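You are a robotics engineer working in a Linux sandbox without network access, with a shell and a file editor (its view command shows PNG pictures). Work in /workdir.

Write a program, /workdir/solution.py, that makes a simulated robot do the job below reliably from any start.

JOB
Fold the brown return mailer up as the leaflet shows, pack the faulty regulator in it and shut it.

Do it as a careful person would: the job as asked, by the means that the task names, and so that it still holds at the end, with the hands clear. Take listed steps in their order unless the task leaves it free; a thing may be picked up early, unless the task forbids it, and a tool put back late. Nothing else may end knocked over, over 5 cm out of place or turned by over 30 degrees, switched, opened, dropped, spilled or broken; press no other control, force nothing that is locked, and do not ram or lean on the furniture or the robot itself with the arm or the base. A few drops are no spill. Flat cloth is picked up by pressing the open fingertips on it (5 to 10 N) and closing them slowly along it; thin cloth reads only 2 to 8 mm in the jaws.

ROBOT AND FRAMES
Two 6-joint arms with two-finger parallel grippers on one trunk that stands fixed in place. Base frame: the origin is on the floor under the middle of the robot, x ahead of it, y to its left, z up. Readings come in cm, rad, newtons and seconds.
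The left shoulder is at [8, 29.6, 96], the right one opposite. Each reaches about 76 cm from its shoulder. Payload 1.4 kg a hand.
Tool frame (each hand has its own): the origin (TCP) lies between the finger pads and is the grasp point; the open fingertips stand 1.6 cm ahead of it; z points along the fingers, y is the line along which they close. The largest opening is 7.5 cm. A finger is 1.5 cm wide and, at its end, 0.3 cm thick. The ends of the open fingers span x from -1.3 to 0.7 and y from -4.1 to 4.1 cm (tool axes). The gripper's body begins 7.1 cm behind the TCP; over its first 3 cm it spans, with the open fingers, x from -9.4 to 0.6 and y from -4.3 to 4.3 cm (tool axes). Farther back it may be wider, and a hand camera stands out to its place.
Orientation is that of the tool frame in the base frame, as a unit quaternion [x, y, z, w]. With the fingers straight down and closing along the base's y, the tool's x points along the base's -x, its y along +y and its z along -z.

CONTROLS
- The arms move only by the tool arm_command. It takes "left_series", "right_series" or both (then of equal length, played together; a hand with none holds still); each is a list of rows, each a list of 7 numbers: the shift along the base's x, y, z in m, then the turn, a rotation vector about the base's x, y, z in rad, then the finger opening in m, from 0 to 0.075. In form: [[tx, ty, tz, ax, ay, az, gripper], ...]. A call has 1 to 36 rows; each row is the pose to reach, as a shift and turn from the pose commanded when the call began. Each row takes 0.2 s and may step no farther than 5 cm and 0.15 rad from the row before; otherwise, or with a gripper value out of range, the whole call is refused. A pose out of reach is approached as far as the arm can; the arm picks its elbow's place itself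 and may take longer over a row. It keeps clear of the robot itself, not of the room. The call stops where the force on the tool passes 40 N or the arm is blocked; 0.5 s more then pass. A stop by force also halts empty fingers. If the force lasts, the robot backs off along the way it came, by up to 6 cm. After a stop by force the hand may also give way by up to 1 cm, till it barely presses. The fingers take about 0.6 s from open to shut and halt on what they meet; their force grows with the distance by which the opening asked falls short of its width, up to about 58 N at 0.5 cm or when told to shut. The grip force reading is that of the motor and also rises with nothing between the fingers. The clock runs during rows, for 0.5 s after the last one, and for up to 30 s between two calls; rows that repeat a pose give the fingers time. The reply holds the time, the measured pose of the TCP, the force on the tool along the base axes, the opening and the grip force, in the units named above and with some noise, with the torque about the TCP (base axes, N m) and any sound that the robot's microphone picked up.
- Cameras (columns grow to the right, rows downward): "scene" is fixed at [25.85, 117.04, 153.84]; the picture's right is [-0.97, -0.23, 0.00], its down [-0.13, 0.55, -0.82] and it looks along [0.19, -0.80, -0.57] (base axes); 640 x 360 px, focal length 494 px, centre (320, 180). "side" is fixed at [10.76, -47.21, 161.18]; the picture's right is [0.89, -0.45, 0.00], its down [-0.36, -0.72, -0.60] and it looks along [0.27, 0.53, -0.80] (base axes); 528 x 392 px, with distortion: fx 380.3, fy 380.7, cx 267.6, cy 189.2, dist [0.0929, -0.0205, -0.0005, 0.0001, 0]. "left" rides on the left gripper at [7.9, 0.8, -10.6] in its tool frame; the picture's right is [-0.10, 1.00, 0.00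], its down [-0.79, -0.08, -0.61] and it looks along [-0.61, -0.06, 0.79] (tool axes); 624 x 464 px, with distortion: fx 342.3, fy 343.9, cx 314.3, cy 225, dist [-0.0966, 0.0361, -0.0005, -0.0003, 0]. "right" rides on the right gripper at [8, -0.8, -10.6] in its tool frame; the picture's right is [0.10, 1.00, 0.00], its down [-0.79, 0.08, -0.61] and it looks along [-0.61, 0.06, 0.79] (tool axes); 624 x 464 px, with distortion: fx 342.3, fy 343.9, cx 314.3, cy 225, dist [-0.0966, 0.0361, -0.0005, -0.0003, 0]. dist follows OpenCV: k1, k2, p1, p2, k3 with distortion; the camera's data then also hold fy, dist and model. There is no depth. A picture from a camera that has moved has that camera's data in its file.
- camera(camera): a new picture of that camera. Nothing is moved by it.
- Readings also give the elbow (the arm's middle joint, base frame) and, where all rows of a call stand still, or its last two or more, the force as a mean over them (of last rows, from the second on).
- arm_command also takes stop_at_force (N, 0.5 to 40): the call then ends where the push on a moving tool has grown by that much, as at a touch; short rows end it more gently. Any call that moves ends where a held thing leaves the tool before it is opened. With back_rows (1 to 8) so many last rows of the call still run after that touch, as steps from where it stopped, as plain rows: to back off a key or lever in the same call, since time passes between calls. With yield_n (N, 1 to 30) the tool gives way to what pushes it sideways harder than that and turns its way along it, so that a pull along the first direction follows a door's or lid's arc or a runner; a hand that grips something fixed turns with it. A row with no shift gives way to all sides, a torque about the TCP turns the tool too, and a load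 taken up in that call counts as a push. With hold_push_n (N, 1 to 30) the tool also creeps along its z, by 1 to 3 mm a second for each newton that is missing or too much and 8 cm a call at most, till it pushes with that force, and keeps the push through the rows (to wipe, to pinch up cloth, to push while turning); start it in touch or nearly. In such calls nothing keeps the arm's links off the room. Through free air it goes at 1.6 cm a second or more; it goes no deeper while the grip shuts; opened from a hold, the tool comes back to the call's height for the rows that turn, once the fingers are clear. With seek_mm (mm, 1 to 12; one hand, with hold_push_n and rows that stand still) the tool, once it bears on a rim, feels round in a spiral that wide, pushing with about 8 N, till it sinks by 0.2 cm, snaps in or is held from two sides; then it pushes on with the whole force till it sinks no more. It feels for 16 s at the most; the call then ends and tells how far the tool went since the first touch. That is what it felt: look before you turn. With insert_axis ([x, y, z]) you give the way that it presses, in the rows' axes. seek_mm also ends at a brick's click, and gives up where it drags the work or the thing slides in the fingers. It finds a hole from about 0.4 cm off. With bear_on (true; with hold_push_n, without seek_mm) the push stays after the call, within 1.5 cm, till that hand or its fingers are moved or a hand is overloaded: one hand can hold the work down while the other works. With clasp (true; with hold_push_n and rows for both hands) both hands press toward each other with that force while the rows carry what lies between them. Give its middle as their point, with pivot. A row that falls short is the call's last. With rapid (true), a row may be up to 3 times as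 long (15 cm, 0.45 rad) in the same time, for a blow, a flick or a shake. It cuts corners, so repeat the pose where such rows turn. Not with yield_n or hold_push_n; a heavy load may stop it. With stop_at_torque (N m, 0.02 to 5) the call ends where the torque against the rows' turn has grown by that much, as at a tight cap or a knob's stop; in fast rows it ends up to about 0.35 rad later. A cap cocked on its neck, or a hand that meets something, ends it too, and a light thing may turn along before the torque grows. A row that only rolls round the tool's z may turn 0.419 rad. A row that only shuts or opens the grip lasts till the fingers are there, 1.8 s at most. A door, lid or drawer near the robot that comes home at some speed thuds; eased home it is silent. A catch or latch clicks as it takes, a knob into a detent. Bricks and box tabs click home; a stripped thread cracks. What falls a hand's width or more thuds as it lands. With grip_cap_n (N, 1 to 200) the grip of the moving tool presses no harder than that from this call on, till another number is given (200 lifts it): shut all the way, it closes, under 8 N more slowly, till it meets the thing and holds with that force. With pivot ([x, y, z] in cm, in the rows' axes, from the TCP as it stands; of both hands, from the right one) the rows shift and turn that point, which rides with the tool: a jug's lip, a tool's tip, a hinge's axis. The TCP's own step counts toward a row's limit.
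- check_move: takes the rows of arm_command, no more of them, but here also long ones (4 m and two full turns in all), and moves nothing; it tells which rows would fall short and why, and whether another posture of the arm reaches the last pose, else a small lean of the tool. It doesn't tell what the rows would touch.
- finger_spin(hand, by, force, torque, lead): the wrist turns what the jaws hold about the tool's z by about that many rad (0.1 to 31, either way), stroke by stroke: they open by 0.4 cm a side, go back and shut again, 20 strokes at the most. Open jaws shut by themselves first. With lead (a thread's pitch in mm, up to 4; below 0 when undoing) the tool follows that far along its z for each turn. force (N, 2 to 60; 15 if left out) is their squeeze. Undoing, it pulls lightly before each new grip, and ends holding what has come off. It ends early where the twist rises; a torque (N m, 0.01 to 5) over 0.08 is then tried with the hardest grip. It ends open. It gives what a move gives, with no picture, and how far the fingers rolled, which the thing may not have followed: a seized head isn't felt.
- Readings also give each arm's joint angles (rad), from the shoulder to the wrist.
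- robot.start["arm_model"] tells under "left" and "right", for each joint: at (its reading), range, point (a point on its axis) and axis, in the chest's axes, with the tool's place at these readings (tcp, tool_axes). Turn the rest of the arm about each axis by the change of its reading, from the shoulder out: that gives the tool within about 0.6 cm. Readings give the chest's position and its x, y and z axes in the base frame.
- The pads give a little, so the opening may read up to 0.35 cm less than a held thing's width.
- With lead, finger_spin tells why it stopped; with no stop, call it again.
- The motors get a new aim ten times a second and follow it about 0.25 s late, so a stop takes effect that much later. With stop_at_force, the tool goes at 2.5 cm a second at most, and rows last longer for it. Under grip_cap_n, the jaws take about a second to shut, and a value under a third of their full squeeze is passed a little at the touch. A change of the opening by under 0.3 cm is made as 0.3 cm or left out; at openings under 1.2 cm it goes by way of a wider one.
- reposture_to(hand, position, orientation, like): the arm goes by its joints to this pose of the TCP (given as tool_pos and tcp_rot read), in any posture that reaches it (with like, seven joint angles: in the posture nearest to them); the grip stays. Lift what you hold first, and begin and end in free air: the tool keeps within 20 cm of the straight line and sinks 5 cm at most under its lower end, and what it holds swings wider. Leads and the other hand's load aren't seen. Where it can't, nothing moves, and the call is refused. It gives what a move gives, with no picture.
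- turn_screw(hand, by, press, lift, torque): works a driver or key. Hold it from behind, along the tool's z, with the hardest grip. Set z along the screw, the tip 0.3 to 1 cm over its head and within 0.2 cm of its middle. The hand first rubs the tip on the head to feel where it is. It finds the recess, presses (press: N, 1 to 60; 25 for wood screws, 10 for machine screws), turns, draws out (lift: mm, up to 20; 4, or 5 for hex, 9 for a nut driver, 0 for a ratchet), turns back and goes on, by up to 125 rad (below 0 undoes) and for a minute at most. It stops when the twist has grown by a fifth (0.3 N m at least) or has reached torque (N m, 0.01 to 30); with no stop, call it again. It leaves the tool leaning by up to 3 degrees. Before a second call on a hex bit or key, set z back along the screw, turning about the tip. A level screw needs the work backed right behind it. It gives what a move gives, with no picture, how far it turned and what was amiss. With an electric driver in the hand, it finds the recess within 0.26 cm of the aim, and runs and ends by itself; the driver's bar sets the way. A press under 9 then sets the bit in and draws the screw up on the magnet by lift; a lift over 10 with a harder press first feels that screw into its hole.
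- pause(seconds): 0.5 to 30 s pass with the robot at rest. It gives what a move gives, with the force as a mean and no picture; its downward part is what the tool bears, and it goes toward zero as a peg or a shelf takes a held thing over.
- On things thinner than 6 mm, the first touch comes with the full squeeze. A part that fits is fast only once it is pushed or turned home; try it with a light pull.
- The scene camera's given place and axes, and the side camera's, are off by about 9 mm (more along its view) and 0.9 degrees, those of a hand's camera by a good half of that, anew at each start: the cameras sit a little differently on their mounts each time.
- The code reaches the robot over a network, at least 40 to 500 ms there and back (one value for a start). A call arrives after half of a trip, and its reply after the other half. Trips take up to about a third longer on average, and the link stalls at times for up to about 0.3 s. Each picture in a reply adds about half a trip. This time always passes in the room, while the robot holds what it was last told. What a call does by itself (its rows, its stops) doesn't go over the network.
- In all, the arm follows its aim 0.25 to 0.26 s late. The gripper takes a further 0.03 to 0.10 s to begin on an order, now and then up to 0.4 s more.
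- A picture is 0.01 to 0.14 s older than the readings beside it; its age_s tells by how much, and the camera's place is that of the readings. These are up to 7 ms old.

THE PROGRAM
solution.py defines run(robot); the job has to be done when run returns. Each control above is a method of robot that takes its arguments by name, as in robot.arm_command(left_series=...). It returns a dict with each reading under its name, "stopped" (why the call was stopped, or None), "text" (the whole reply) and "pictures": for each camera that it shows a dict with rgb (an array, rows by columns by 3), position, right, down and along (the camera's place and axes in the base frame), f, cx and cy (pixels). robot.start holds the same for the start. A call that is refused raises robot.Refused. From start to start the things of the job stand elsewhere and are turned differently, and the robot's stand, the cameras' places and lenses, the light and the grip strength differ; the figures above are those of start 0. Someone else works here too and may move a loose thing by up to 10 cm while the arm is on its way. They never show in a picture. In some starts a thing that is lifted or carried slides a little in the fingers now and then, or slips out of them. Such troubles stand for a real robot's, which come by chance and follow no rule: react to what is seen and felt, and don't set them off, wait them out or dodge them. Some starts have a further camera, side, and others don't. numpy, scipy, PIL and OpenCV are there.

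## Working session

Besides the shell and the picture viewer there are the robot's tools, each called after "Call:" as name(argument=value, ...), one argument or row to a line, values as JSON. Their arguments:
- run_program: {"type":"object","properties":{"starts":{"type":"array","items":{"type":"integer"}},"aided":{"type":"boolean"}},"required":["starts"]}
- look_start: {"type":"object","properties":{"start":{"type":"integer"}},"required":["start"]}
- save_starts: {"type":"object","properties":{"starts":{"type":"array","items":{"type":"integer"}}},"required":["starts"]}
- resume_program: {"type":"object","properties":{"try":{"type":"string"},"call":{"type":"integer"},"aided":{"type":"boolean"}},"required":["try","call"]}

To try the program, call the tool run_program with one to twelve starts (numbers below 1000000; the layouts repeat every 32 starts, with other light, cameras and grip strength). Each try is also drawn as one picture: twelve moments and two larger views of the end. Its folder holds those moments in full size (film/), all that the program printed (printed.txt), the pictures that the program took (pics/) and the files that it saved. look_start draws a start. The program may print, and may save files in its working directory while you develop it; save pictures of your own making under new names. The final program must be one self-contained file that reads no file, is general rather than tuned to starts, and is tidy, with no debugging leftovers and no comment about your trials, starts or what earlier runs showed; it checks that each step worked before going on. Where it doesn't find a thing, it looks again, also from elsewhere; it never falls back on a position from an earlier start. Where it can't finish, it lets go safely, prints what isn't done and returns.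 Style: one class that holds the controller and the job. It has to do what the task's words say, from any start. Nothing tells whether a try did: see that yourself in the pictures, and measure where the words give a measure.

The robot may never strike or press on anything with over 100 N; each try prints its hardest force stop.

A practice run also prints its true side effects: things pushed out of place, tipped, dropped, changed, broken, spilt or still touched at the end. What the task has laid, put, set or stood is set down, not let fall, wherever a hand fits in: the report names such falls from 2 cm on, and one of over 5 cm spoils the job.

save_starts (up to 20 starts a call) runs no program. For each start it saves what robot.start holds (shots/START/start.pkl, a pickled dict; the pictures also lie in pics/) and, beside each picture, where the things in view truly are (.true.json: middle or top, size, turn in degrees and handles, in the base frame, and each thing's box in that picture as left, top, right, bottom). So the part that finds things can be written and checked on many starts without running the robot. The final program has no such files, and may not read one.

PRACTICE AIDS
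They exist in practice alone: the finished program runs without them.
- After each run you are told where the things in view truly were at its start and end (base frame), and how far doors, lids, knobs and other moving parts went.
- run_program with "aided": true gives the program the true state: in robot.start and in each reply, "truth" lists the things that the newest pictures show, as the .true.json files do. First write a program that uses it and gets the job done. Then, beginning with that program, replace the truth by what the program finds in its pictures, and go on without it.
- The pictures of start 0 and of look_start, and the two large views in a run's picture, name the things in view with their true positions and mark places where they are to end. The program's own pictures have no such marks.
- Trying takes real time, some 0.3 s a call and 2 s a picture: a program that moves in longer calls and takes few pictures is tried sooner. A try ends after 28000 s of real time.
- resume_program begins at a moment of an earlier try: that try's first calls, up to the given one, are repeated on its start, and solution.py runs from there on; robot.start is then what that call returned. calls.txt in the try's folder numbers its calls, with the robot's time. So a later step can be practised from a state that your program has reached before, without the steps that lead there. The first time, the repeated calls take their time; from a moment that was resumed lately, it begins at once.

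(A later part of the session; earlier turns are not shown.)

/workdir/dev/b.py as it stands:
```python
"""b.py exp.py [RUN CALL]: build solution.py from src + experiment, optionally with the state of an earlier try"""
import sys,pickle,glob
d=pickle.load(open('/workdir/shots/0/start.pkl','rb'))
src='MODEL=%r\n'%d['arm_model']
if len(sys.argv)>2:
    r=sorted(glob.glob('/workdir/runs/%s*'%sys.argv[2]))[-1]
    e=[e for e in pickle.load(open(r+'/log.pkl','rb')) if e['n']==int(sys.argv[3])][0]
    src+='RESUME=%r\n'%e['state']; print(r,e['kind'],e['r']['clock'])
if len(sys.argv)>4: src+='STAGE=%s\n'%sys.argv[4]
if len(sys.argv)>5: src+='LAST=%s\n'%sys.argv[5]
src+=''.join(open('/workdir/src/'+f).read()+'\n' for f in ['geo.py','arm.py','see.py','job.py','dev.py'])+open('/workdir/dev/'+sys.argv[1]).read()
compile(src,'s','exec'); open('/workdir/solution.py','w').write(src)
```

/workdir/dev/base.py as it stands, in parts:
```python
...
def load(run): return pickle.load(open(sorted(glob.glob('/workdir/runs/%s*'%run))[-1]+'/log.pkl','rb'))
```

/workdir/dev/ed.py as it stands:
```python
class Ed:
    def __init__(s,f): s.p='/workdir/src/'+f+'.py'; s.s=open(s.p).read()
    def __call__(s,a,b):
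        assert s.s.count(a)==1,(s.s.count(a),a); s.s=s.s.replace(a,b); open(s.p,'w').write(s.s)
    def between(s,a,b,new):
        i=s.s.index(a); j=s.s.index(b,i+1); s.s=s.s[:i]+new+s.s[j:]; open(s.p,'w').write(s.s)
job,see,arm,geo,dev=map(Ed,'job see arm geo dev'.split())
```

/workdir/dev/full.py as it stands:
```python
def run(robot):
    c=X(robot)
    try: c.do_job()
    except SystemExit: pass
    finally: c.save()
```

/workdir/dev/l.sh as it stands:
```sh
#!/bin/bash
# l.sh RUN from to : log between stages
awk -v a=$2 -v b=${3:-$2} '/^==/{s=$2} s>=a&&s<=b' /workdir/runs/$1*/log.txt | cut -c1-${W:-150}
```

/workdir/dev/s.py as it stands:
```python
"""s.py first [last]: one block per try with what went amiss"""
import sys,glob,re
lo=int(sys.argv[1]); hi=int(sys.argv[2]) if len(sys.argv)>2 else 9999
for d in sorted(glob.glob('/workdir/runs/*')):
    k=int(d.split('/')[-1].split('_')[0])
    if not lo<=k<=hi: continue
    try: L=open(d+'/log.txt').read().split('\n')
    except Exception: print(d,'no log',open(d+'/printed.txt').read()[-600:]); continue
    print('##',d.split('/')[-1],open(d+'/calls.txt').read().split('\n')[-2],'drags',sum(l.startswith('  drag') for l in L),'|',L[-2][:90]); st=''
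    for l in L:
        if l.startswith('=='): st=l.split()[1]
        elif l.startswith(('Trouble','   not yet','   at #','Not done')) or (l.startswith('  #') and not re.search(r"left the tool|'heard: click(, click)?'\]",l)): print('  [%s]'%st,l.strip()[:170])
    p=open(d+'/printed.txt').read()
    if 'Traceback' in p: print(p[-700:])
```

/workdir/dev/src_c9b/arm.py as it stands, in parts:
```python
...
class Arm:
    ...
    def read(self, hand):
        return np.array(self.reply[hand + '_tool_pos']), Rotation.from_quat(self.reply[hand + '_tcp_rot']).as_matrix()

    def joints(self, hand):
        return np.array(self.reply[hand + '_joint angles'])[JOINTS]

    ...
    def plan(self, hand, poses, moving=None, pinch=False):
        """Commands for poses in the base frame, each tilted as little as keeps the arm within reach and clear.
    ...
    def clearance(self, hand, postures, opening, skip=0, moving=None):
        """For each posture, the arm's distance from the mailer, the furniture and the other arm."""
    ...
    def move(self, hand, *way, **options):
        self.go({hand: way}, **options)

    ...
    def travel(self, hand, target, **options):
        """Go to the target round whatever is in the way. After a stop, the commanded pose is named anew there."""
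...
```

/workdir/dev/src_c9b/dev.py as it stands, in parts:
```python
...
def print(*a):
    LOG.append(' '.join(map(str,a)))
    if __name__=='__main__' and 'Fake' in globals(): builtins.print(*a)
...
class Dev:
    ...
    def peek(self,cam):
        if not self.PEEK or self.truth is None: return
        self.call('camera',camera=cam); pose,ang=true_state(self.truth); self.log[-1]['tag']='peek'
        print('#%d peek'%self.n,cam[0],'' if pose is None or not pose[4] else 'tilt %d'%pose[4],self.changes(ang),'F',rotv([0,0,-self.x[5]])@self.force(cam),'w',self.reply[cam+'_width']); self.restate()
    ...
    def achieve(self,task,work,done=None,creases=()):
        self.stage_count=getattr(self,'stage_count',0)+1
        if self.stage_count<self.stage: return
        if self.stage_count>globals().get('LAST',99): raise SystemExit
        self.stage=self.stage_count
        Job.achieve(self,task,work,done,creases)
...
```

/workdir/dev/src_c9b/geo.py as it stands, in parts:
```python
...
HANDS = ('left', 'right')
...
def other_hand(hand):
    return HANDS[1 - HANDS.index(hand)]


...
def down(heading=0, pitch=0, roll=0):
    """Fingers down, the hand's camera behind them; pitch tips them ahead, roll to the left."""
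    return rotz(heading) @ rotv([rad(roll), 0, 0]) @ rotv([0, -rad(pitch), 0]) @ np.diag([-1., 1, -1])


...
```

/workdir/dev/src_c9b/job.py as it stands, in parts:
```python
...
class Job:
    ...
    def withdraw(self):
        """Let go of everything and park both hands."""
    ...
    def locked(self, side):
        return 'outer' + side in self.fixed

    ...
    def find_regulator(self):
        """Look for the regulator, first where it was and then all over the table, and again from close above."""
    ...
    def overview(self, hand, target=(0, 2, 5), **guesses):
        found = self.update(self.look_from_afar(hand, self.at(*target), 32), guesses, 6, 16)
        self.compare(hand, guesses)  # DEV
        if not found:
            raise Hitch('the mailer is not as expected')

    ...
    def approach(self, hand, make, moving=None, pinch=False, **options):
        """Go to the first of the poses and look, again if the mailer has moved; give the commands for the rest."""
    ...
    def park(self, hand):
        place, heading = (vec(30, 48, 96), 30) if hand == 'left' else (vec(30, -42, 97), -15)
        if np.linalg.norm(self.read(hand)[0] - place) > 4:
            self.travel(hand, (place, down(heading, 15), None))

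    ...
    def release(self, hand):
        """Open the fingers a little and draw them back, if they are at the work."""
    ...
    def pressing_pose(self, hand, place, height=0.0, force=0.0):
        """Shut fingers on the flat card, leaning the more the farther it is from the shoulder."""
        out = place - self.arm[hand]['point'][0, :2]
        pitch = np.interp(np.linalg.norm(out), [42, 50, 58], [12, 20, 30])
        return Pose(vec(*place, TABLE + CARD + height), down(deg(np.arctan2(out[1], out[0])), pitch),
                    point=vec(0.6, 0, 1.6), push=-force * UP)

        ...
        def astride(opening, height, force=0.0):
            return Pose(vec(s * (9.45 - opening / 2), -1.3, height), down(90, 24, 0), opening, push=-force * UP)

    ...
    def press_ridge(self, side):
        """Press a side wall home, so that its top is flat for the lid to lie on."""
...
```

```bash
cd /workdir; python3 dev/s.py 66; dev/l.sh 066_start5 11 13; dev/l.sh 066_start5 6 6; dev/l.sh 066_start1 2 2
```

```text
## 066_start1 357 977.4 s arm_command drags 7 | The regulator is packed and the mailer is shut.
  [2] #38 ['stopped in row 22 (right hand): the force on the tool passed its limit at 40 N (the readings are from after th']
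  [2] Trouble while laying the blank out: stopped in row 22 (right hand): the force on the tool passed its limit at 40 N (the readings are from after the stop); the commanded p
  [2] at #38 lay_out>drag>go
  [16] not yet folding the crease "wingR" [84]
## 066_start10 327 965.8 s arm_command drags 3 | The regulator is packed and the mailer is shut.
  [18] not yet folding the crease "wingL" [83]
## 066_start3 338 1020.8 s arm_command drags 5 | The regulator is packed and the mailer is shut.
## 066_start5 349 923.0 s arm_command drags 2 | The regulator is packed and the mailer is shut.
  [6] Trouble while folding the crease "front": the fingers did not take the card
  [6] at #94 <lambda>>raise_front_wall>check_pinch
  [12] #219 ['heard: click, click', 'stopped in row 20 (left hand): the force on the tool passed its limit at 41 N (the readings are from after the']
  [12] Trouble while rolling in a side wall: stopped in row 20 (left hand): the force on the tool passed its limit at 41 N (the readings are from after the stop); the commanded 
  [12] at #219 <lambda>>roll_in>move>go
  [13] Trouble while packing the regulator: the mailer is not as expected
  [13] at #252 pack>overview
== 11 rolling in a side wall 162
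#164 r (43.6 14.1 -84) err(-0.3 0.5 0.5) front 56 | front=58 1243/47 75%296 s9 
#167 l (44.0 14.1 -83) err(0.1 0.5 0.9)  |  647/60 89%196 s4 
   pinch 0.22
#171 r (44.0 14.2 -84) err(0.0 0.7 0.1) front 90 |  687/6 75%241 s4 f0.37
#173 r (44.4 14.2 -83) err(0.4 0.7 0.2)  |  248/2 87%176 s11 
#178 r (44.4 14.2 -83) err(0.4 0.7 1.1) back 92 |  489/23 89%245 s5 
   plan right outerR tilt 12 margin 0.77 gap -0.1 1 40
#184 peek r  outerR 90 topR 99 innerR 42 F [ 0.35 -0.44  2.8 ] w 3.67
#186 peek r  topR 69 innerR 111 F [-3.58  3.75  6.9 ] w 0.89
#188 peek r tilt 1  F [-5.92  6.86 -1.7 ] w 0.92
  #189 ['heard: click, click']
#190 peek r  topR 81 innerR 100 F [-0.07 -0.6  11.9 ] w 0.92
#193 r (43.9 14.3 -84) err(0.1 0.9 1.1)  | topR!(81)=90 innerR!(98)=90 703/10 90%136 s8 
#196 peek r  topR 94 innerR 86 F [-0.04 -2.21 19.2 ] w 0.0
== 12 rolling in a side wall 197
#199 l (44.2 14.2 -84) err(0.4 0.8 0.8)  | front=90 1048/125 75%261 s9 
#202 r (44.1 13.7 -84) err(0.3 0.3 0.7)  |  984/3 87%188 s5 
   pinch 0.22
#206 l (42.2 11.2 -84) err(0.3 0.6 1.4)  |  469/34 79%222 s2 f0.31
#208 l (42.2 11.2 -85) err(0.3 0.6 0.5)  |  474/10 92%252 s6 
#214 peek l  outerL 90 topL 98 innerL 39 F [-0.48 -0.86  4.  ] w 3.75
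#216 peek l  topL 70 innerL 110 frontearL 90 F [1.68 0.85 9.5 ] w 0.84
#218 peek l tilt 1 topL 78 innerL 102 F [ 3.35  6.03 -7.9 ] w 0.89
  #219 ['heard: click, click', 'stopped in row 20 (left hand): the force on the tool passed its limit at 41 N (the readings are from after the']
Trouble while rolling in a side wall: stopped in row 20 (left hand): the force on the tool passed its limit at 41 N (the readings are from after the s
   at #219 <lambda>>roll_in>move>go
#224 r (41.9 11.1 -84) err(0.2 0.3 0.2) topL 81 innerL 98 | front=91 topL!(81)=92 955/37 83%230 s8 
#228 l (42.1 11.5 -84) err(0.4 0.7 0.5)  | outerL=88 topL!(81)=93 innerL=93 690/7 83%363 s7 f0.60
#231 r (42.1 11.1 -84) err(0.4 0.3 0.6)  |  964/10 87%186 s7 
   pinch 0.22
#235 l (42.0 11.3 -84) err(0.2 0.5 0.7)  |  411/14 83%183 s1 f0.38
#237 l (42.1 11.4 -84) err(0.3 0.6 0.6)  |  510/1 92%177 s1 
#240 peek l   F [0.24 0.38 0.  ] w 3.7
#242 peek l   F [ 3.95  3.78 -0.1 ] w 0.89
#245 l (42.1 11.5 -84) err(0.3 0.7 0.5)  | topL!(82)=90 innerL!(97)=90 793/3 93%126 s2 
#248 peek l  topL 94 innerL 87 F [ 0.08 -2.02 23.7 ] w 0.0
== 13 packing the regulator 249
#252 r (42.1 11.5 -84) err(0.4 1.9 18.3)  |  399/170 23%355 s10 f0.57
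Trouble while packing the regulator: the mailer is not as expected
   at #252 pack>overview
#253 r (41.7 10.3 -101) err(-0.0 0.7 0.6)  | front=90 457/5 85%304 s133 f0.55
#256 l (42.1 10.4 -101) err(0.4 0.8 0.8)  |  603/20 85%383 s5 f0.62
#259 r (42.0 10.2 -102) err(0.3 0.6 0.5)  |  426/3 83%330 s4 f0.57
#263 reg [  49.95  -14.95 -178.69] [1.29 2.03] ([49.7, -15.7, 76.0], 0.0, 0)
   label [ 50.18 -14.88  -3.12] [ 49.95 -14.95  -3.12]
   plan right None tilt 0 margin 0.85 gap -0.3 7 9
   grip 5.1
#269 peek r   F [ 0.02 -0.1   1.2 ] w 5.1
#275 reg [41.73 10.57 76.87] [1.25 2.04] ([41.5, 10.2, 75.9], 77.0, 0)
== 6 folding the crease "front" 83
#85 l (43.7 14.5 4) err(0.9 0.7 0.9)  |  475/7 94%205 s1 
   pinch 0.22
   plan right front tilt 4 margin 0.69 gap -0.2 19 27
#88 r (43.3 14.3 4) err(0.4 0.6 0.2)  |  572/9 96%213 s4 
   plan right front tilt 4 margin 0.67 gap -0.2 19 27
#91 peek r tilt 10 back 78 lid -3 F [-2.95 -2.22  2.6 ] w 6.48
   pinch 0.62
Trouble while folding the crease "front": the fingers did not take the card
   at #94 <lambda>>raise_front_wall>check_pinch
#99 l (42.7 15.2 2) err(-0.0 0.2 1.3) front 7 back 85 lid 1 tuck 15 backearL -26 backearR -25 | front=6 backearL!(-26)=-32 562/38 60%377 s31 f0.48
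#102 l (42.9 15.5 2) err(0.2 0.5 0.9)  |  555/53 58%239 s4 
   pinch 0.22
   plan right front tilt 0 margin 0.65 gap -0.2 19 27
#105 r (42.9 15.8 1) err(0.2 0.8 0.2) back 88 | backearL!(-26)=-32 572/7 98%208 s7 
   plan right front tilt 0 margin 0.59 gap -0.4 19 27
#108 peek r tilt 14 back 78 lid -3 F [-1.97 -2.75  2.6 ] w 6.51
   pinch 0.46
#115 peek r  front 97 back 85 lid 0 F [-2.07 -3.05  5.9 ] w 0.24
#117 r (42.9 16.2 2) err(0.1 0.7 0.5) front 56 | front=55 backearL!(-25)=-32 655/3 95%181 s14 
== 2 laying the blank out 24
  goal [43.   15.    0.05] [42.   11.   -1.47] edge 32.5
  drag [-4.2  4.2  0. ] [41.42 13.14] [ 42.98 -15.94]
#27 r (47.0 2.6 -99) err(0.1 0.0 0.7)  |  1162/18 92%195 s4 
#33 l (44.2 5.7 -99) err(-0.0 0.1 0.2)  |  1392/22 95%316 s1 f0.62
  drag [ -1.15   9.33 102.03] [54.79 12.08] [34.9   1.57]
   plan right floor tilt 17 margin 0.87 gap -0.3 14 15
#37 r (43.9 5.8 -99) err(-0.3 0.2 -0.3)  |  1752/144 76%289 s5 
  #38 ['stopped in row 22 (right hand): the force on the tool passed its limit at 40 N (the readings are from after th']
Trouble while laying the blank out: stopped in row 22 (right hand): the force on the tool passed its limit at 40 N (the readings are from after the st
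   at #38 lay_out>drag>go
#46 l (47.2 9.2 -72) err(0.1 0.1 0.2)  |  910/11 99%303 s615 f0.71
  goal [43.   15.    0.05] [42.   11.   -1.47] edge 32.5
  drag [-5.67  2.02 26.15] [45.65 20.31] [42.74 -4.34]
#50 r (47.1 9.2 -72) err(-0.0 0.1 -0.2)  |  1146/21 94%354 s1 
#56 l (45.1 10.3 -62) err(0.1 0.3 0.3)  |  1280/16 94%324 s2 f0.67
  drag [-2.92  6.63 91.58] [53.91 17.13] [37.32  6.77]
#60 r (44.8 10.1 -63) err(-0.2 0.1 -0.1)  |  1634/98 88%333 s3 
#66 l (47.9 15.3 -32) err(0.1 0.1 0.1)  |  1258/16 96%346 s22 f0.31
  drag [-6.87 -0.46 48.77] [56.93 27.97] [44.27  7.58]
#70 r (47.8 15.1 -32) err(-0.0 -0.1 0.1)  |  1447/10 97%385 s4 
#76 l (46.2 15.7 -22) err(-0.0 0.0 0.0)  |  1367/14 96%326 s11 f0.66
  drag [-4.46 -1.05 34.51] [49.21 32.84] [41.19  8.59]
#80 r (46.2 15.6 -22) err(-0.0 -0.1 0.2)  |  1284/13 96%402 s3 
#86 l (45.6 15.2 -14) err(0.1 -0.0 0.5)  |  1412/7 98%293 s6 f0.62
  drag [-3.69 -0.23 24.46] [46.12 31.05] [38.67  8.19]
#90 r (45.6 15.1 -15) err(0.1 -0.1 0.5)  |  1087/9 97%404 s1 
#96 l (44.2 15.1 -6) err(-0.2 0.0 0.5)  |  1418/7 99%266 s3 f0.55
== 2 laying the blank out 24
  goal [40.5  15.    0.05] [40.75 18.   -1.44] edge 23.5
  drag [ 1.87 -7.33 97.16] [47.79 24.75] [27.98 14.52]
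#27 r (34.4 22.9 -105) err(0.7 -0.1 -0.3)  |  1592/125 72%321 s1 
#33 l (35.8 19.4 -46) err(0.8 0.0 -0.0)  |  1293/9 99%257 s1 f0.64
  drag [ 6.6  -6.16 68.94] [44.56 32.65] [30.34 12.8 ]
#37 r (35.7 19.4 -46) err(0.7 0.0 -0.2)  |  1509/9 96%368 s3 
#43 l (39.9 14.1 -5) err(0.5 -0.2 0.3)  |  1458/18 98%251 s2 f0.55
  drag [ 0.85  1.2  11.02] [36.23 30.01] [28.21  6.61]
#47 r (40.1 14.4 -5) err(0.7 0.1 -0.0)  |  1044/14 92%388 s3 
#53 l (40.4 14.7 0) err(0.4 -0.1 0.4)  |  1439/9 97%261 s2 f0.57
```

```bash
cd /workdir; cat dev/base.py; cat dev/pk.py; python3 - <<'E'
import pickle,numpy as np
np.set_printoptions(precision=2,suppress=True,linewidth=170)
L=pickle.load(open('runs/066_start1/log.pkl','rb'))
for e in L:
    if 36<=e['n']<=40:
        r=e['r']; print(e['n'],e['kind'],e['stack'][:4]); 
        for h in('left','right'): print('  ',h,r[h+'_tool_pos'],r[h+'_contact_force'],r[h+'_joint angles'])
        if e['n']==38: print(r['text'][:600])
E
for s in 1 3 10; do dev/l.sh 066_start$s 13 13 | head -4; done
```

```text
import pickle,sys,glob
_d=pickle.load(open('/workdir/shots/0/start.pkl','rb')); MODEL=_d['arm_model']
for _f in ['geo.py','arm.py','see.py','job.py','dev.py']: exec(open('/workdir/src/'+_f).read())
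class Fake:
    def __init__(s,d): s.start=d
def offline(start=0): return X(Fake(pickle.load(open('/workdir/shots/%d/start.pkl'%start,'rb'))))
def load(run): return pickle.load(open(sorted(glob.glob('/workdir/runs/%s*'%run))[-1]+'/log.pkl','rb'))
"""pk.py RUN hand names n...: true angles, tip and forces"""
exec(open('/workdir/dev/base.py').read())
L=load(sys.argv[1]); c=offline(21); h={'l':'left','r':'right'}[sys.argv[2]]; names=sys.argv[3].split(',')
want=[]
for a in sys.argv[4:]:
    lo,_,hi=a.partition('-'); want+=range(int(lo),int(hi or lo)+1)
for e in L:
    if e['n'] not in want: continue
    c.__dict__.update(pickle.loads(e['state'])); c.reply=e['r']; B=rotv([0,0,-c.x[5]]); p,R=c.tool(h); s=''
    if e['kind']=='pic':
        pose,ang=true_state(e['truth']); s=' '.join('%s %.1f'%(k,ang[k]) for k in names if k in ang)+(' tilt %d'%pose[4] if pose is not None and pose[4] else '')
    builtins.print(e['n'],'tip',c.inB(p+R@TIP),'z',B@R[:,2],'F',(B@c.force(h)).round(0),'w',e['r'][h+'_width'],e['r'][h+'_grip_force'],s)
36 move ['go', 'move', 'travel', 'drag']
   left [54.55, 11.83, 81.21] [-4.5, 2.2, 0.0] [0.349, 0.894, 0.0, 1.218, 0.635, 1.546, 0.026]
   right [34.98, 1.61, 80.81] [-4.8, -5.0, 0.4] [0.819, 0.705, 0.0, 1.553, 0.66, 1.534, -0.035]
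37 pic ['picture', 'look', 'drag', 'lay_out']
   left [54.55, 11.83, 81.21] [-4.5, 2.2, 0.0] [0.349, 0.894, 0.0, 1.218, 0.635, 1.546, 0.026]
   right [34.98, 1.61, 80.81] [-4.8, -5.0, 0.4] [0.819, 0.705, 0.0, 1.553, 0.66, 1.534, -0.035]
38 move ['go', 'drag', 'lay_out', 'achieve']
   left [43.24, 23.39, 75.99] [-2.8, 0.3, 0.6] [0.161, 0.63, 0.0, 1.92, 0.344, 1.541, 0.03]
   right [41.14, 1.22, 76.11] [0.0, 1.3, 5.9] [0.698, 0.846, 0.0, 1.52, 0.438, 1.489, -0.014]
clock: 84.7
left_tool_pos: [43.24, 23.39, 75.99]
left_tcp_rot: [0.067, 0.99, -0.026, 0.121]
left_contact_force: [-2.8, 0.3, 0.6]
left_moment: [-0.02, -0.04, 0.01]
left_width: 0.0
left_grip_force: 42.1
left_joint angles: [0.161, 0.63, 0.0, 1.92, 0.344, 1.541, 0.03]
left_elbow: [23.3, 27.2, 117.29]
right_tool_pos: [41.14, 1.22, 76.11]
right_tcp_rot: [-0.35, 0.921, 0.094, 0.145]
right_contact_force: [0.0, 1.3, 5.9]
right_moment: [-0.06, 0.03, -0.04]
right_width: 0.0
right_grip_force: 0.1
right_joint angles: [0.698, 0.846, 0.0, 1.52, 0.438, 1.489, -0.014]
right_elbow: [22.71, -16.01, 113.48]
left 
39 move ['go', 'move', 'release', 'withdraw']
   left [41.12, 23.74, 83.48] [0.5, -0.1, -2.7] [0.157, 0.398, 0.0, 1.93, 0.571, 1.534, 0.028]
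   right [41.18, 1.26, 76.12] [2.1, 1.1, 6.1] [0.7, 0.846, 0.0, 1.522, 0.435, 1.491, -0.014]
40 move ['go', 'move', 'travel', 'park']
   left [29.71, 48.16, 95.79] [3.0, 3.7, 1.1] [-0.651, 0.035, 0.0, 1.866, 0.988, 1.541, -0.124]
   right [41.18, 1.26, 76.12] [1.2, -0.3, 4.3] [0.7, 0.846, 0.0, 1.522, 0.435, 1.491, -0.014]
== 13 packing the regulator 263
#266 r (42.6 8.7 -98) err(-0.3 0.2 -0.4)  |  562/64 84%309 s162 f0.51
#270 reg [ 51.95 -25.16  57.36] [1.29 2.07] ([52.4, -25.3, 76.0], 57.0, 0)
   label [ 52.08 -25.33   1.  ] [ 51.95 -25.16   1.  ]
== 13 packing the regulator 240
#243 r (41.4 10.0 -98) err(-0.6 1.4 1.4)  |  514/4 86%301 s139 f0.56
#247 reg [ 58.78 -17.61  89.76] [1.27 2.05] ([58.3, -19.7, 76.0], 89.0, 0)
   label [ 58.9  -17.61   1.56] [ 58.78 -17.61   1.57]
== 13 packing the regulator 224
#227 r (42.1 12.1 -86) err(0.0 0.1 0.9)  |  670/3 86%356 s26 f0.56
#231 reg [ 50.21 -14.3  149.87] [1.28 2.07] ([50.1, -14.2, 76.0], 149.0, 0)
   label [ 50.15 -14.46   2.6 ] [ 50.21 -14.3    2.62]
```

```bash
cd /workdir; python3 - <<'E'
exec(open('/workdir/dev/ed.py').read())
job("""        self.park(other_hand(hand))
        self.overview(hand)
        self.find_regulator()""","""        self.withdraw()
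        self.overview(hand)
        self.find_regulator()""")
job("0.08 < self.reply[hand + '_width'] < 0.6","0.08 < self.reply[hand + '_width'] < 1.2")
job("""        for hand in HANDS:
            self.park(hand) if hand not in paths or self.clearance(hand, self.joints(hand)[None], 7.5)[0] < 30 else None
""","""        self.withdraw()
""")
job("""            above, *ways[hand] = self.plan(hand, poses + [self.pressing_pose(hand, path[-1], height) for height in (0.8, 5)], 'floor')
            self.travel(hand, above)
""","""            ways[hand] = self.plan(hand, poses + [self.pressing_pose(hand, path[-1], height) for height in (0.8, 5)], 'floor')
        for hand, way in ways.items():
            self.travel(hand, way.pop(0))
""")
job("148 + 4 * self.attempt\n        turn = down(90 + s * 90, 70)","154 + 3 * self.attempt\n        turn = down(90 + s * 90, 70)")
job("""                self.achieve('rolling in a side wall', lambda: self.roll_in(side), lambda: self.locked(side),""",
"""                self.achieve('rolling in a side wall', lambda: self.lock_side(side), lambda: self.locked(side),""")
job("""    def roll_in(self, side):
""","""    def lock_side(self, side):
        \"\"\"A side wall holds once both its tabs have clicked into the floor.\"\"\"
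        if self.clicks < 2:
            self.roll_in(side)
        if self.clicks:
            self.press_ridge(side)
        if self.clicks >= 2 - self.attempt // 2:
            self.fixed += [name + side for name in ('outer', 'top', 'inner', 'frontear', 'backear')]

    def roll_in(self, side):
""")
job("""            return way + [astride(1.5, 3), astride(0.8, 3), astride(0.8, 3, 10), astride(0.8, 1.1, 14)]""",
"""            return way + [astride(1.5, 3), astride(0.8, 3)] + [astride(0.8, *step) for step in ((2.2, 12), (1.6, 13), (1.1, 14))]""")
job("""        *way, raised, pinch, press, slide = self.approach(hand, poses, outer)
""","""        way = self.approach(hand, poses, outer)
        way, (raised, pinch, *slide) = way[:-5], way[-5:]
""")
job.between("""        for opening in (0.8, 0.7, 0.9, 0.75):""","""    def press_ridge""","""        for opening in (0.8, 0.7, 0.9, 0.75):
            if self.clicks < 2:
                self.move(hand, (*self.read(hand), 1.5), (None, None, 1.5), raised, *[(*pinch[:2], opening)] * 4)
            for command in slide:
                if self.clicks < 2:
                    self.move(hand, (*command[:2], opening), step=0.2)
                    self.peek(hand)  # DEV
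        self.release(hand)
        if not self.clicks:
            self.overview(hand, (s * 8, 0, 3), **{outer: 53, top: 55, inner: 65})

""")
E
python3 dev/b.py full.py
```

```text
(no output)
```

Call:
run_program(
  starts=[0,2,4,6,8,9],
  aided=true,
)

```text
start 0: the program ran to its end; ended at 890 s after 348 calls; force stops 0; side effects: none; picture: runs/067_start0/film.png
truly, at the start (base frame, cm): brown return mailer middle [43.1, 24.0, 74.1], turned 34.0 degrees; faulty regulator middle [49.6, -11.9, 76.0], turned -152.0 degrees; brown return mailer inside top [42.8, 24.4, 74.3], turned 34.0 degrees; brown return mailer left back ear middle [29.0, 24.3, 74.1], turned to 0.0 degrees (shut 90.0, open 0.0); brown return mailer left outer wall middle [33.1, 17.3, 74.1], turned to -0.0 degrees (shut 90.0, open 0.0); brown return mailer left lid wing middle [25.4, 32.0, 74.1], turned to 0.0 degrees (shut 90.0, open 0.0); brown return mailer back wall middle [38.4, 30.9, 74.1], turned to -0.0 degrees (shut 90.0, open 0.0); brown return mailer left wall top middle [30.7, 15.6, 74.1], turned to 0.0 degrees (shut 90.0, open 0.0); brown return mailer left inner wall middle [28.2, 13.9, 74.1], turned to 0.0 degrees (shut 90.0, open 0.0); brown return mailer lid middle [33.8, 37.6, 74.1], turned to -0.0 degrees (shut 90.0, open 0.0); brown return mailer left front ear middle [38.2, 10.8, 74.1], turned to -0.0 degrees (shut 90.0, open 0.0); brown return mailer front wall middle [47.7, 17.2, 74.1], turned to 0.0 degrees (shut 90.0, open 0.0); brown return mailer tuck flap middle [29.4, 44.0, 74.1], turned to -0.0 degrees (shut 90.0, open 0.0); brown return mailer right back ear middle [47.9, 37.2, 74.1], turned to 0.0 degrees (shut 90.0, open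 0.0); brown return mailer right lid wing middle [42.1, 43.4, 74.1], turned to 0.0 degrees (shut 90.0, open 0.0); brown return mailer right outer wall middle [53.0, 30.8, 74.1], turned to -0.0 degrees (shut 90.0, open 0.0)
truly, at the end (base frame, cm): brown return mailer middle [43.0, 10.1, 74.1], turned -88.0 degrees; faulty regulator middle [42.9, 9.4, 75.9], turned -90.0 degrees; brown return mailer inside top [43.4, 10.2, 74.3], turned -88.0 degrees; brown return mailer left wall top middle [42.7, 19.2, 79.4], turned to 92.2 degrees (shut 90.0, open 0.0); brown return mailer left front ear middle [39.5, 19.0, 76.7], turned to 89.5 degrees (shut 90.0, open 0.0); brown return mailer left outer wall middle [42.7, 19.5, 76.8], turned to 89.5 degrees (shut 90.0, open 0.0); brown return mailer left inner wall middle [42.7, 18.8, 76.8], turned to 87.0 degrees (shut 90.0, open 0.0); brown return mailer left lid wing middle [42.7, 18.3, 77.3], turned to 92.5 degrees (shut 90.0, open 0.0); brown return mailer left back ear middle [45.8, 19.3, 76.6], turned to 89.5 degrees (shut 90.0, open 0.0); brown return mailer front wall middle [37.3, 10.0, 76.8], turned to 89.2 degrees (shut 90.0, open 0.0); brown return mailer tuck flap middle [37.6, 10.0, 76.7], turned to 88.4 degrees (shut 90.0, open 0.0); brown return mailer lid middle [43.0, 10.2, 79.2], turned to 91.1 degrees (shut 90.0, open 0.0); regulator tray middle [49.6, -11.7, 74.7], turned -151.0 degrees; brown return mailer back wall middle [48.6, 10.3, 76.8], turned to 91.3 degrees (shut 90.0, open 0.0)
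truly, parts that move: brown return mailer left back ear turns from 90 (shut) to 0 (open) degrees: 0 at the start, -44.4 to 144.9 on the way, 89.5 at the end; brown return mailer left outer wall turns from 90 (shut) to 0 (open) degrees: -0 at the start, -0 to 90.5 on the way, 89.5 at the end; brown return mailer left lid wing turns from 90 (shut) to 0 (open) degrees: 0 at the start, -9.4 to 155.2 on the way, 92.5 at the end; brown return mailer back wall turns from 90 (shut) to 0 (open) degrees: -0 at the start, -0.1 to 150.6 on the way, 91.3 at the end; brown return mailer left wall top turns from 90 (shut) to 0 (open) degrees: 0 at the start, -0.2 to 98.4 on the way, 92.2 at the end; brown return mailer left inner wall turns from 90 (shut) to 0 (open) degrees: 0 at the start, 0 to 111.1 on the way, 87 at the end; brown return mailer lid turns from 90 (shut) to 0 (open) degrees: -0 at the start, -7.7 to 91.1 on the way, 91.1 at the end; brown return mailer left front ear turns from 90 (shut) to 0 (open) degrees: -0 at the start, -0 to 167.3 on the way, 89.5 at the end
19 348 The regulator is packed and the mailer is shut.

start 2: the program ran to its end; ended at 331 s after 144 calls; force stops 0; side effects: none; picture: runs/067_start2/film.png
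truly, at the start (base frame, cm): brown return mailer middle [40.7, 15.7, 74.1], turned -67.0 degrees; faulty regulator middle [46.0, -15.9, 76.0], turned 87.0 degrees; brown return mailer inside top [41.1, 15.8, 74.3], turned -67.0 degrees; brown return mailer left front ear middle [28.7, 22.9, 74.1], turned to -0.0 degrees (shut 90.0, open 0.0); brown return mailer left outer wall middle [36.0, 26.7, 74.1], turned to -0.0 degrees (shut 90.0, open 0.0); brown return mailer front wall middle [33.1, 12.4, 74.1], turned to 0.0 degrees (shut 90.0, open 0.0); brown return mailer left wall top middle [34.8, 29.4, 74.1], turned to 0.0 degrees (shut 90.0, open 0.0); brown return mailer left inner wall middle [33.6, 32.1, 74.1], turned to 0.0 degrees (shut 90.0, open 0.0); brown return mailer left back ear middle [43.7, 29.4, 74.1], turned to 0.0 degrees (shut 90.0, open 0.0); brown return mailer back wall middle [48.4, 18.9, 74.1], turned to -0.0 degrees (shut 90.0, open 0.0); brown return mailer right front ear middle [37.8, 1.9, 74.1], turned to -0.0 degrees (shut 90.0, open 0.0); brown return mailer right outer wall middle [45.5, 4.6, 74.1], turned to -0.0 degrees (shut 90.0, open 0.0); brown return mailer left lid wing middle [51.9, 31.5, 74.1], turned to 0.0 degrees (shut 90.0, open 0.0); brown return mailer lid middle [55.8, 22.2, 74.1], turned to -0.0 degrees (shut 90.0, open 0.0); brown return mailer right wall top middle [46.7, 1.9, 74.1], turned to 0.0 degrees (shut 90.0, open 0.0); brown return mailer right back ear middle [52.8, 8.4, 74.1], turned to 0.0 degrees (shut 90.0, open 0.0)
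truly, at the end (base frame, cm): brown return mailer middle [41.7, 16.1, 74.1], turned 0.0 degrees; faulty regulator middle [46.0, -15.9, 76.0], turned 87.0 degrees; brown return mailer inside top [41.7, 16.5, 74.3], turned 0.0 degrees; brown return mailer left lid wing middle [31.5, 26.5, 80.6], turned to -0.5 degrees (shut 90.0, open 0.0); brown return mailer tuck flap middle [41.6, 25.1, 87.9], turned to 24.9 degrees (shut 90.0, open 0.0); brown return mailer lid middle [41.6, 26.6, 80.5], turned to 84.7 degrees (shut 90.0, open 0.0); brown return mailer left back ear middle [30.2, 24.1, 74.6], turned to 0.2 degrees (shut 90.0, open 0.0); brown return mailer back wall middle [41.6, 24.4, 74.6], turned to 9.0 degrees (shut 90.0, open 0.0); brown return mailer right lid wing middle [51.7, 26.7, 80.6], turned to -0.5 degrees (shut 90.0, open 0.0); regulator tray middle [46.0, -16.3, 74.7], turned 87.0 degrees; brown return mailer left outer wall middle [29.7, 16.0, 74.2], turned to 0.3 degrees (shut 90.0, open 0.0); brown return mailer left wall top middle [26.7, 15.9, 74.2], turned to 0.1 degrees (shut 90.0, open 0.0); brown return mailer left inner wall middle [23.8, 15.9, 74.2], turned to -0.0 degrees (shut 90.0, open 0.0); brown return mailer right back ear middle [53.1, 24.3, 74.6], turned to 0.2 degrees (shut 90.0, open 0.0)
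truly, parts that move: brown return mailer left front ear turns from 90 (shut) to 0 (open) degrees: -0 at the start, -0 to 0.2 on the way, 0.1 at the end; brown return mailer left outer wall turns from 90 (shut) to 0 (open) degrees: -0 at the start, -0 to 0.4 on the way, 0.3 at the end; brown return mailer front wall turns from 90 (shut) to 0 (open) degrees: 0 at the start, -0.1 to 1.4 on the way, 1.3 at the end; brown return mailer left wall top turns from 90 (shut) to 0 (open) degrees: 0 at the start, 0 to 0.1 on the way, 0.1 at the end; brown return mailer left inner wall turns from 90 (shut) to 0 (open) degrees: 0 at the start, 0 to 0 on the way, -0 at the end; brown return mailer left back ear turns from 90 (shut) to 0 (open) degrees: 0 at the start, 0 to 0.2 on the way, 0.2 at the end; brown return mailer back wall turns from 90 (shut) to 0 (open) degrees: -0 at the start, -0 to 40 on the way, 9 at the end; brown return mailer right front ear turns from 90 (shut) to 0 (open) degrees: -0 at the start, -0.1 to 0.3 on the way, 0.3 at the end
6 144 Not done: folding the crease "front", and all that comes after it.

start 4: the program ran to its end; ended at 827 s after 294 calls; force stops 0; side effects: none; picture: runs/067_start4/film.png
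truly, at the start (base frame, cm): brown return mailer middle [41.2, 6.1, 74.1], turned 28.0 degrees; faulty regulator middle [38.2, -22.0, 76.0], turned -94.0 degrees; brown return mailer inside top [41.0, 6.4, 74.3], turned 28.0 degrees; regulator tray middle [38.2, -21.6, 74.7], turned -94.0 degrees; brown return mailer left front ear middle [34.9, -6.5, 74.1], turned to -0.0 degrees (shut 90.0, open 0.0); brown return mailer tuck flap middle [29.9, 27.5, 74.1], turned to -0.0 degrees (shut 90.0, open 0.0); brown return mailer left inner wall middle [25.4, -2.3, 74.1], turned to 0.0 degrees (shut 90.0, open 0.0); brown return mailer left wall top middle [28.0, -0.9, 74.1], turned to 0.0 degrees (shut 90.0, open 0.0); brown return mailer left outer wall middle [30.6, 0.5, 74.1], turned to -0.0 degrees (shut 90.0, open 0.0); brown return mailer front wall middle [45.1, -1.2, 74.1], turned to 0.0 degrees (shut 90.0, open 0.0); brown return mailer right lid wing middle [42.4, 25.5, 74.1], turned to 0.0 degrees (shut 90.0, open 0.0); brown return mailer lid middle [33.5, 20.6, 74.1], turned to -0.0 degrees (shut 90.0, open 0.0); brown return mailer left back ear middle [27.3, 8.0, 74.1], turned to 0.0 degrees (shut 90.0, open 0.0); brown return mailer left lid wing middle [24.5, 16.0, 74.1], turned to 0.0 degrees (shut 90.0, open 0.0); brown return mailer back wall middle [37.3, 13.4, 74.1], turned to -0.0 degrees (shut 90.0, open 0.0); brown return mailer right back ear middle [47.5, 18.7, 74.1], turned to 0.0 degrees (shut 90.0, open 0.0)
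truly, at the end (base frame, cm): brown return mailer middle [41.7, 11.6, 74.1], turned -88.0 degrees; regulator tray middle [38.2, -21.6, 74.7], turned -94.0 degrees; brown return mailer left wall top middle [41.3, 20.6, 79.4], turned to 92.5 degrees (shut 90.0, open 0.0); brown return mailer left front ear middle [38.1, 20.5, 76.7], turned to 89.5 degrees (shut 90.0, open 0.0); brown return mailer left outer wall middle [41.3, 21.0, 76.8], turned to 89.5 degrees (shut 90.0, open 0.0); brown return mailer left inner wall middle [41.3, 20.2, 76.8], turned to 86.7 degrees (shut 90.0, open 0.0); brown return mailer left lid wing middle [41.4, 19.7, 77.3], turned to 93.0 degrees (shut 90.0, open 0.0); brown return mailer left back ear middle [44.5, 20.7, 76.6], turned to 89.5 degrees (shut 90.0, open 0.0); brown return mailer lid middle [41.7, 11.6, 79.2], turned to 91.3 degrees (shut 90.0, open 0.0); brown return mailer front wall middle [36.0, 11.4, 76.8], turned to 89.3 degrees (shut 90.0, open 0.0); brown return mailer tuck flap middle [36.3, 11.4, 76.7], turned to 88.2 degrees (shut 90.0, open 0.0); brown return mailer back wall middle [47.3, 11.8, 76.8], turned to 91.1 degrees (shut 90.0, open 0.0)
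truly, parts that move: brown return mailer left front ear turns from 90 (shut) to 0 (open) degrees: -0 at the start, -0 to 167.6 on the way, 89.5 at the end; brown return mailer tuck flap turns from 90 (shut) to 0 (open) degrees: -0 at the start, -0 to 115.8 on the way, 88.2 at the end; brown return mailer left inner wall turns from 90 (shut) to 0 (open) degrees: 0 at the start, 0 to 100.6 on the way, 86.7 at the end; brown return mailer left wall top turns from 90 (shut) to 0 (open) degrees: 0 at the start, 0 to 98.6 on the way, 92.5 at the end; brown return mailer left outer wall turns from 90 (shut) to 0 (open) degrees: -0 at the start, -0 to 90.5 on the way, 89.5 at the end; brown return mailer front wall turns from 90 (shut) to 0 (open) degrees: 0 at the start, 0 to 91.4 on the way, 89.3 at the end; brown return mailer right lid wing turns from 90 (shut) to 0 (open) degrees: 0 at the start, 0 to 154.1 on the way, 91.9 at the end; brown return mailer lid turns from 90 (shut) to 0 (open) degrees: -0 at the start, -9.9 to 91.3 on the way, 91.3 at the end
19 294 The regulator is packed and the mailer is shut.

start 6: the program ran to its end; ended at 909 s after 334 calls; force stops 0; side effects: none; picture: runs/067_start6/film.png
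truly, at the start (base frame, cm): brown return mailer middle [41.0, 11.3, 74.1], turned -53.0 degrees; faulty regulator middle [44.3, -23.3, 76.0], turned 34.0 degrees; brown return mailer inside top [41.4, 11.6, 74.3], turned -53.0 degrees; brown return mailer left outer wall middle [33.7, 20.8, 74.1], turned to -0.0 degrees (shut 90.0, open 0.0); brown return mailer left wall top middle [31.9, 23.2, 74.1], turned to 0.0 degrees (shut 90.0, open 0.0); brown return mailer left front ear middle [27.6, 15.4, 74.1], turned to -0.0 degrees (shut 90.0, open 0.0); brown return mailer left back ear middle [40.6, 25.4, 74.1], turned to 0.0 degrees (shut 90.0, open 0.0); brown return mailer left inner wall middle [30.1, 25.5, 74.1], turned to 0.0 degrees (shut 90.0, open 0.0); brown return mailer front wall middle [34.5, 6.3, 74.1], turned to 0.0 degrees (shut 90.0, open 0.0); brown return mailer back wall middle [47.6, 16.4, 74.1], turned to -0.0 degrees (shut 90.0, open 0.0); brown return mailer left lid wing middle [48.0, 29.4, 74.1], turned to 0.0 degrees (shut 90.0, open 0.0); brown return mailer lid middle [54.1, 21.3, 74.1], turned to -0.0 degrees (shut 90.0, open 0.0); brown return mailer right outer wall middle [48.3, 1.8, 74.1], turned to -0.0 degrees (shut 90.0, open 0.0); brown return mailer right front ear middle [41.5, -2.8, 74.1], turned to -0.0 degrees (shut 90.0, open 0.0); brown return mailer right back ear middle [54.5, 7.2, 74.1], turned to 0.0 degrees (shut 90.0, open 0.0); brown return mailer right wall top middle [50.2, -0.6, 74.1], turned to 0.0 degrees (shut 90.0, open 0.0)
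truly, at the end (base frame, cm): brown return mailer middle [44.1, 9.8, 74.1], turned -87.0 degrees; faulty regulator middle [44.6, 10.2, 75.9], turned 93.0 degrees; brown return mailer inside top [44.5, 9.8, 74.3], turned -87.0 degrees; regulator tray middle [43.9, -23.5, 74.7], turned 34.0 degrees; brown return mailer left wall top middle [43.6, 18.8, 79.5], turned to 90.4 degrees (shut 90.0, open 0.0); brown return mailer left front ear middle [40.4, 18.6, 76.7], turned to 89.5 degrees (shut 90.0, open 0.0); brown return mailer left outer wall middle [43.6, 19.2, 76.8], turned to 89.5 degrees (shut 90.0, open 0.0); brown return mailer left inner wall middle [43.6, 18.4, 76.8], turned to 88.8 degrees (shut 90.0, open 0.0); brown return mailer left lid wing middle [43.6, 17.9, 77.3], turned to 92.2 degrees (shut 90.0, open 0.0); brown return mailer left back ear middle [46.7, 19.0, 76.6], turned to 89.5 degrees (shut 90.0, open 0.0); brown return mailer front wall middle [38.4, 9.5, 76.8], turned to 89.1 degrees (shut 90.0, open 0.0); brown return mailer tuck flap middle [38.7, 9.5, 76.7], turned to 88.4 degrees (shut 90.0, open 0.0); brown return mailer lid middle [44.1, 9.8, 79.2], turned to 91.1 degrees (shut 90.0, open 0.0)
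truly, parts that move: brown return mailer left outer wall turns from 90 (shut) to 0 (open) degrees: -0 at the start, -0 to 90.5 on the way, 89.5 at the end; brown return mailer left wall top turns from 90 (shut) to 0 (open) degrees: 0 at the start, 0 to 98.3 on the way, 90.4 at the end; brown return mailer left front ear turns from 90 (shut) to 0 (open) degrees: -0 at the start, -0 to 159.3 on the way, 89.5 at the end; brown return mailer left back ear turns from 90 (shut) to 0 (open) degrees: 0 at the start, -48.9 to 149.7 on the way, 89.5 at the end; brown return mailer left inner wall turns from 90 (shut) to 0 (open) degrees: 0 at the start, 0 to 110.1 on the way, 88.8 at the end; brown return mailer front wall turns from 90 (shut) to 0 (open) degrees: 0 at the start, 0 to 93.7 on the way, 89.1 at the end; brown return mailer back wall turns from 90 (shut) to 0 (open) degrees: -0 at the start, -0.1 to 151.8 on the way, 91.3 at the end; brown return mailer left lid wing turns from 90 (shut) to 0 (open) degrees: 0 at the start, 0 to 154.6 on the way, 92.2 at the end
19 334 The regulator is packed and the mailer is shut.

start 8: the program ran to its end; ended at 833 s after 315 calls; force stops 0; side effects: none; picture: runs/067_start8/film.png
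truly, at the start (base frame, cm): brown return mailer middle [53.7, 15.4, 74.1], turned 26.0 degrees; faulty regulator middle [60.4, -29.6, 76.0], turned -99.0 degrees; brown return mailer inside top [53.5, 15.8, 74.3], turned 26.0 degrees; brown return mailer left back ear middle [39.8, 17.7, 74.1], turned to 0.0 degrees (shut 90.0, open 0.0); brown return mailer left lid wing middle [37.3, 25.9, 74.1], turned to 0.0 degrees (shut 90.0, open 0.0); brown return mailer left inner wall middle [37.6, 7.6, 74.1], turned to -0.0 degrees (shut 90.0, open 0.0); brown return mailer left wall top middle [40.2, 8.9, 74.1], turned to -0.0 degrees (shut 90.0, open 0.0); brown return mailer left outer wall middle [42.9, 10.2, 74.1], turned to -0.0 degrees (shut 90.0, open 0.0); brown return mailer back wall middle [50.1, 22.9, 74.1], turned to -0.0 degrees (shut 90.0, open 0.0); brown return mailer lid middle [46.5, 30.2, 74.1], turned to -0.0 degrees (shut 90.0, open 0.0); brown return mailer left front ear middle [47.0, 3.1, 74.1], turned to -0.0 degrees (shut 90.0, open 0.0); brown return mailer tuck flap middle [43.1, 37.2, 74.1], turned to -0.0 degrees (shut 90.0, open 0.0); brown return mailer front wall middle [57.3, 8.0, 74.1], turned to 0.0 degrees (shut 90.0, open 0.0); brown return mailer right lid wing middle [55.5, 34.8, 74.1], turned to 0.0 degrees (shut 90.0, open 0.0); regulator tray middle [60.4, -29.2, 74.7], turned -99.0 degrees; brown return mailer right back ear middle [60.4, 27.8, 74.1], turned to 0.0 degrees (shut 90.0, open 0.0)
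truly, at the end (base frame, cm): brown return mailer middle [47.6, 12.1, 74.1], turned -91.0 degrees; faulty regulator middle [47.5, 11.7, 75.9], turned -93.0 degrees; brown return mailer inside top [48.0, 12.1, 74.3], turned -91.0 degrees; brown return mailer left front ear middle [44.5, 21.1, 76.7], turned to 89.5 degrees (shut 90.0, open 0.0); brown return mailer left wall top middle [47.7, 21.1, 79.4], turned to 92.6 degrees (shut 90.0, open 0.0); brown return mailer left outer wall middle [47.7, 21.4, 76.8], turned to 89.5 degrees (shut 90.0, open 0.0); brown return mailer left inner wall middle [47.7, 20.7, 76.8], turned to 86.6 degrees (shut 90.0, open 0.0); brown return mailer left lid wing middle [47.7, 20.2, 77.3], turned to 93.4 degrees (shut 90.0, open 0.0); regulator tray middle [60.4, -29.2, 74.7], turned -99.0 degrees; brown return mailer left back ear middle [50.8, 21.1, 76.6], turned to 89.5 degrees (shut 90.0, open 0.0); brown return mailer front wall middle [41.9, 12.1, 76.8], turned to 89.1 degrees (shut 90.0, open 0.0); brown return mailer tuck flap middle [42.2, 12.1, 76.7], turned to 88.5 degrees (shut 90.0, open 0.0); brown return mailer lid middle [47.6, 12.1, 79.2], turned to 91.1 degrees (shut 90.0, open 0.0)
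truly, parts that move: brown return mailer left back ear turns from 90 (shut) to 0 (open) degrees: 0 at the start, -52.4 to 143.2 on the way, 89.5 at the end; brown return mailer left lid wing turns from 90 (shut) to 0 (open) degrees: 0 at the start, 0 to 156.8 on the way, 93.4 at the end; brown return mailer left inner wall turns from 90 (shut) to 0 (open) degrees: -0 at the start, -0.1 to 105 on the way, 86.6 at the end; brown return mailer left wall top turns from 90 (shut) to 0 (open) degrees: -0 at the start, -0.1 to 99 on the way, 92.6 at the end; brown return mailer left outer wall turns from 90 (shut) to 0 (open) degrees: -0 at the start, -0.3 to 90.5 on the way, 89.5 at the end; brown return mailer back wall turns from 90 (shut) to 0 (open) degrees: -0 at the start, -0.1 to 152.8 on the way, 91.3 at the end; brown return mailer lid turns from 90 (shut) to 0 (open) degrees: -0 at the start, -11.1 to 91.1 on the way, 91.1 at the end; brown return mailer left front ear turns from 90 (shut) to 0 (open) degrees: -0 at the start, -0 to 164.2 on the way, 89.5 at the end
19 315 The regulator is packed and the mailer is shut.

start 9: the program ran to its end; ended at 942 s after 367 calls; force stops 0; side effects: none; picture: runs/067_start9/film.png
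truly, at the start (base frame, cm): brown return mailer middle [48.3, 3.3, 74.1], turned -52.0 degrees; faulty regulator middle [40.3, -33.1, 76.0], turned -159.0 degrees; brown return mailer inside top [48.6, 3.5, 74.3], turned -52.0 degrees; brown return mailer left front ear middle [34.8, 7.2, 74.1], turned to -0.0 degrees (shut 90.0, open 0.0); brown return mailer left wall top middle [39.0, 15.1, 74.1], turned to 0.0 degrees (shut 90.0, open 0.0); brown return mailer left inner wall middle [37.2, 17.4, 74.1], turned to 0.0 degrees (shut 90.0, open 0.0); brown return mailer left outer wall middle [40.8, 12.7, 74.1], turned to -0.0 degrees (shut 90.0, open 0.0); brown return mailer right front ear middle [48.9, -10.8, 74.1], turned to -0.0 degrees (shut 90.0, open 0.0); brown return mailer front wall middle [41.8, -1.8, 74.1], turned to 0.0 degrees (shut 90.0, open 0.0); regulator tray middle [40.7, -33.0, 74.7], turned -159.0 degrees; brown return mailer left back ear middle [47.6, 17.4, 74.1], turned to 0.0 degrees (shut 90.0, open 0.0); brown return mailer right outer wall middle [55.7, -6.1, 74.1], turned to -0.0 degrees (shut 90.0, open 0.0); brown return mailer back wall middle [54.8, 8.4, 74.1], turned to -0.0 degrees (shut 90.0, open 0.0); brown return mailer right wall top middle [57.5, -8.5, 74.1], turned to 0.0 degrees (shut 90.0, open 0.0); brown return mailer right inner wall middle [59.4, -10.8, 74.1], turned to 0.0 degrees (shut 90.0, open 0.0); brown return mailer left lid wing middle [55.0, 21.5, 74.1], turned to 0.0 degrees (shut 90.0, open 0.0)
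truly, at the end (base frame, cm): brown return mailer middle [42.4, 10.9, 74.1], turned -87.0 degrees; faulty regulator middle [42.3, 10.7, 75.9], turned -87.0 degrees; brown return mailer inside top [42.8, 10.9, 74.3], turned -87.0 degrees; regulator tray middle [40.7, -33.0, 74.7], turned -159.0 degrees; brown return mailer left wall top middle [42.0, 19.9, 79.5], turned to 88.6 degrees (shut 90.0, open 0.0); brown return mailer left front ear middle [38.8, 19.8, 76.7], turned to 89.5 degrees (shut 90.0, open 0.0); brown return mailer left outer wall middle [42.0, 20.3, 76.8], turned to 89.5 degrees (shut 90.0, open 0.0); brown return mailer left inner wall middle [42.0, 19.5, 76.9], turned to 90.6 degrees (shut 90.0, open 0.0); brown return mailer left lid wing middle [42.0, 19.0, 77.3], turned to 91.9 degrees (shut 90.0, open 0.0); brown return mailer left back ear middle [45.1, 20.1, 76.6], turned to 89.5 degrees (shut 90.0, open 0.0); brown return mailer front wall middle [36.7, 10.7, 76.8], turned to 89.0 degrees (shut 90.0, open 0.0); brown return mailer lid middle [42.4, 10.9, 79.2], turned to 91.0 degrees (shut 90.0, open 0.0); brown return mailer tuck flap middle [37.0, 10.7, 76.7], turned to 88.5 degrees (shut 90.0, open 0.0); brown return mailer back wall middle [48.0, 11.2, 76.8], turned to 91.4 degrees (shut 90.0, open 0.0)
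truly, parts that move: brown return mailer left front ear turns from 90 (shut) to 0 (open) degrees: -0 at the start, -0 to 162.1 on the way, 89.5 at the end; brown return mailer left wall top turns from 90 (shut) to 0 (open) degrees: 0 at the start, -0.1 to 98.8 on the way, 88.6 at the end; brown return mailer left inner wall turns from 90 (shut) to 0 (open) degrees: 0 at the start, 0 to 111.1 on the way, 90.6 at the end; brown return mailer left outer wall turns from 90 (shut) to 0 (open) degrees: -0 at the start, -0 to 90.5 on the way, 89.5 at the end; brown return mailer right front ear turns from 90 (shut) to 0 (open) degrees: -0 at the start, -0 to 155.8 on the way, 89.5 at the end; brown return mailer front wall turns from 90 (shut) to 0 (open) degrees: 0 at the start, 0 to 91.5 on the way, 89 at the end; brown return mailer left back ear turns from 90 (shut) to 0 (open) degrees: 0 at the start, -50.4 to 149.1 on the way, 89.5 at the end; brown return mailer right outer wall turns from 90 (shut) to 0 (open) degrees: -0 at the start, -0 to 90.5 on the way, 89.5 at the end
19 367 The regulator is packed and the mailer is shut.
```

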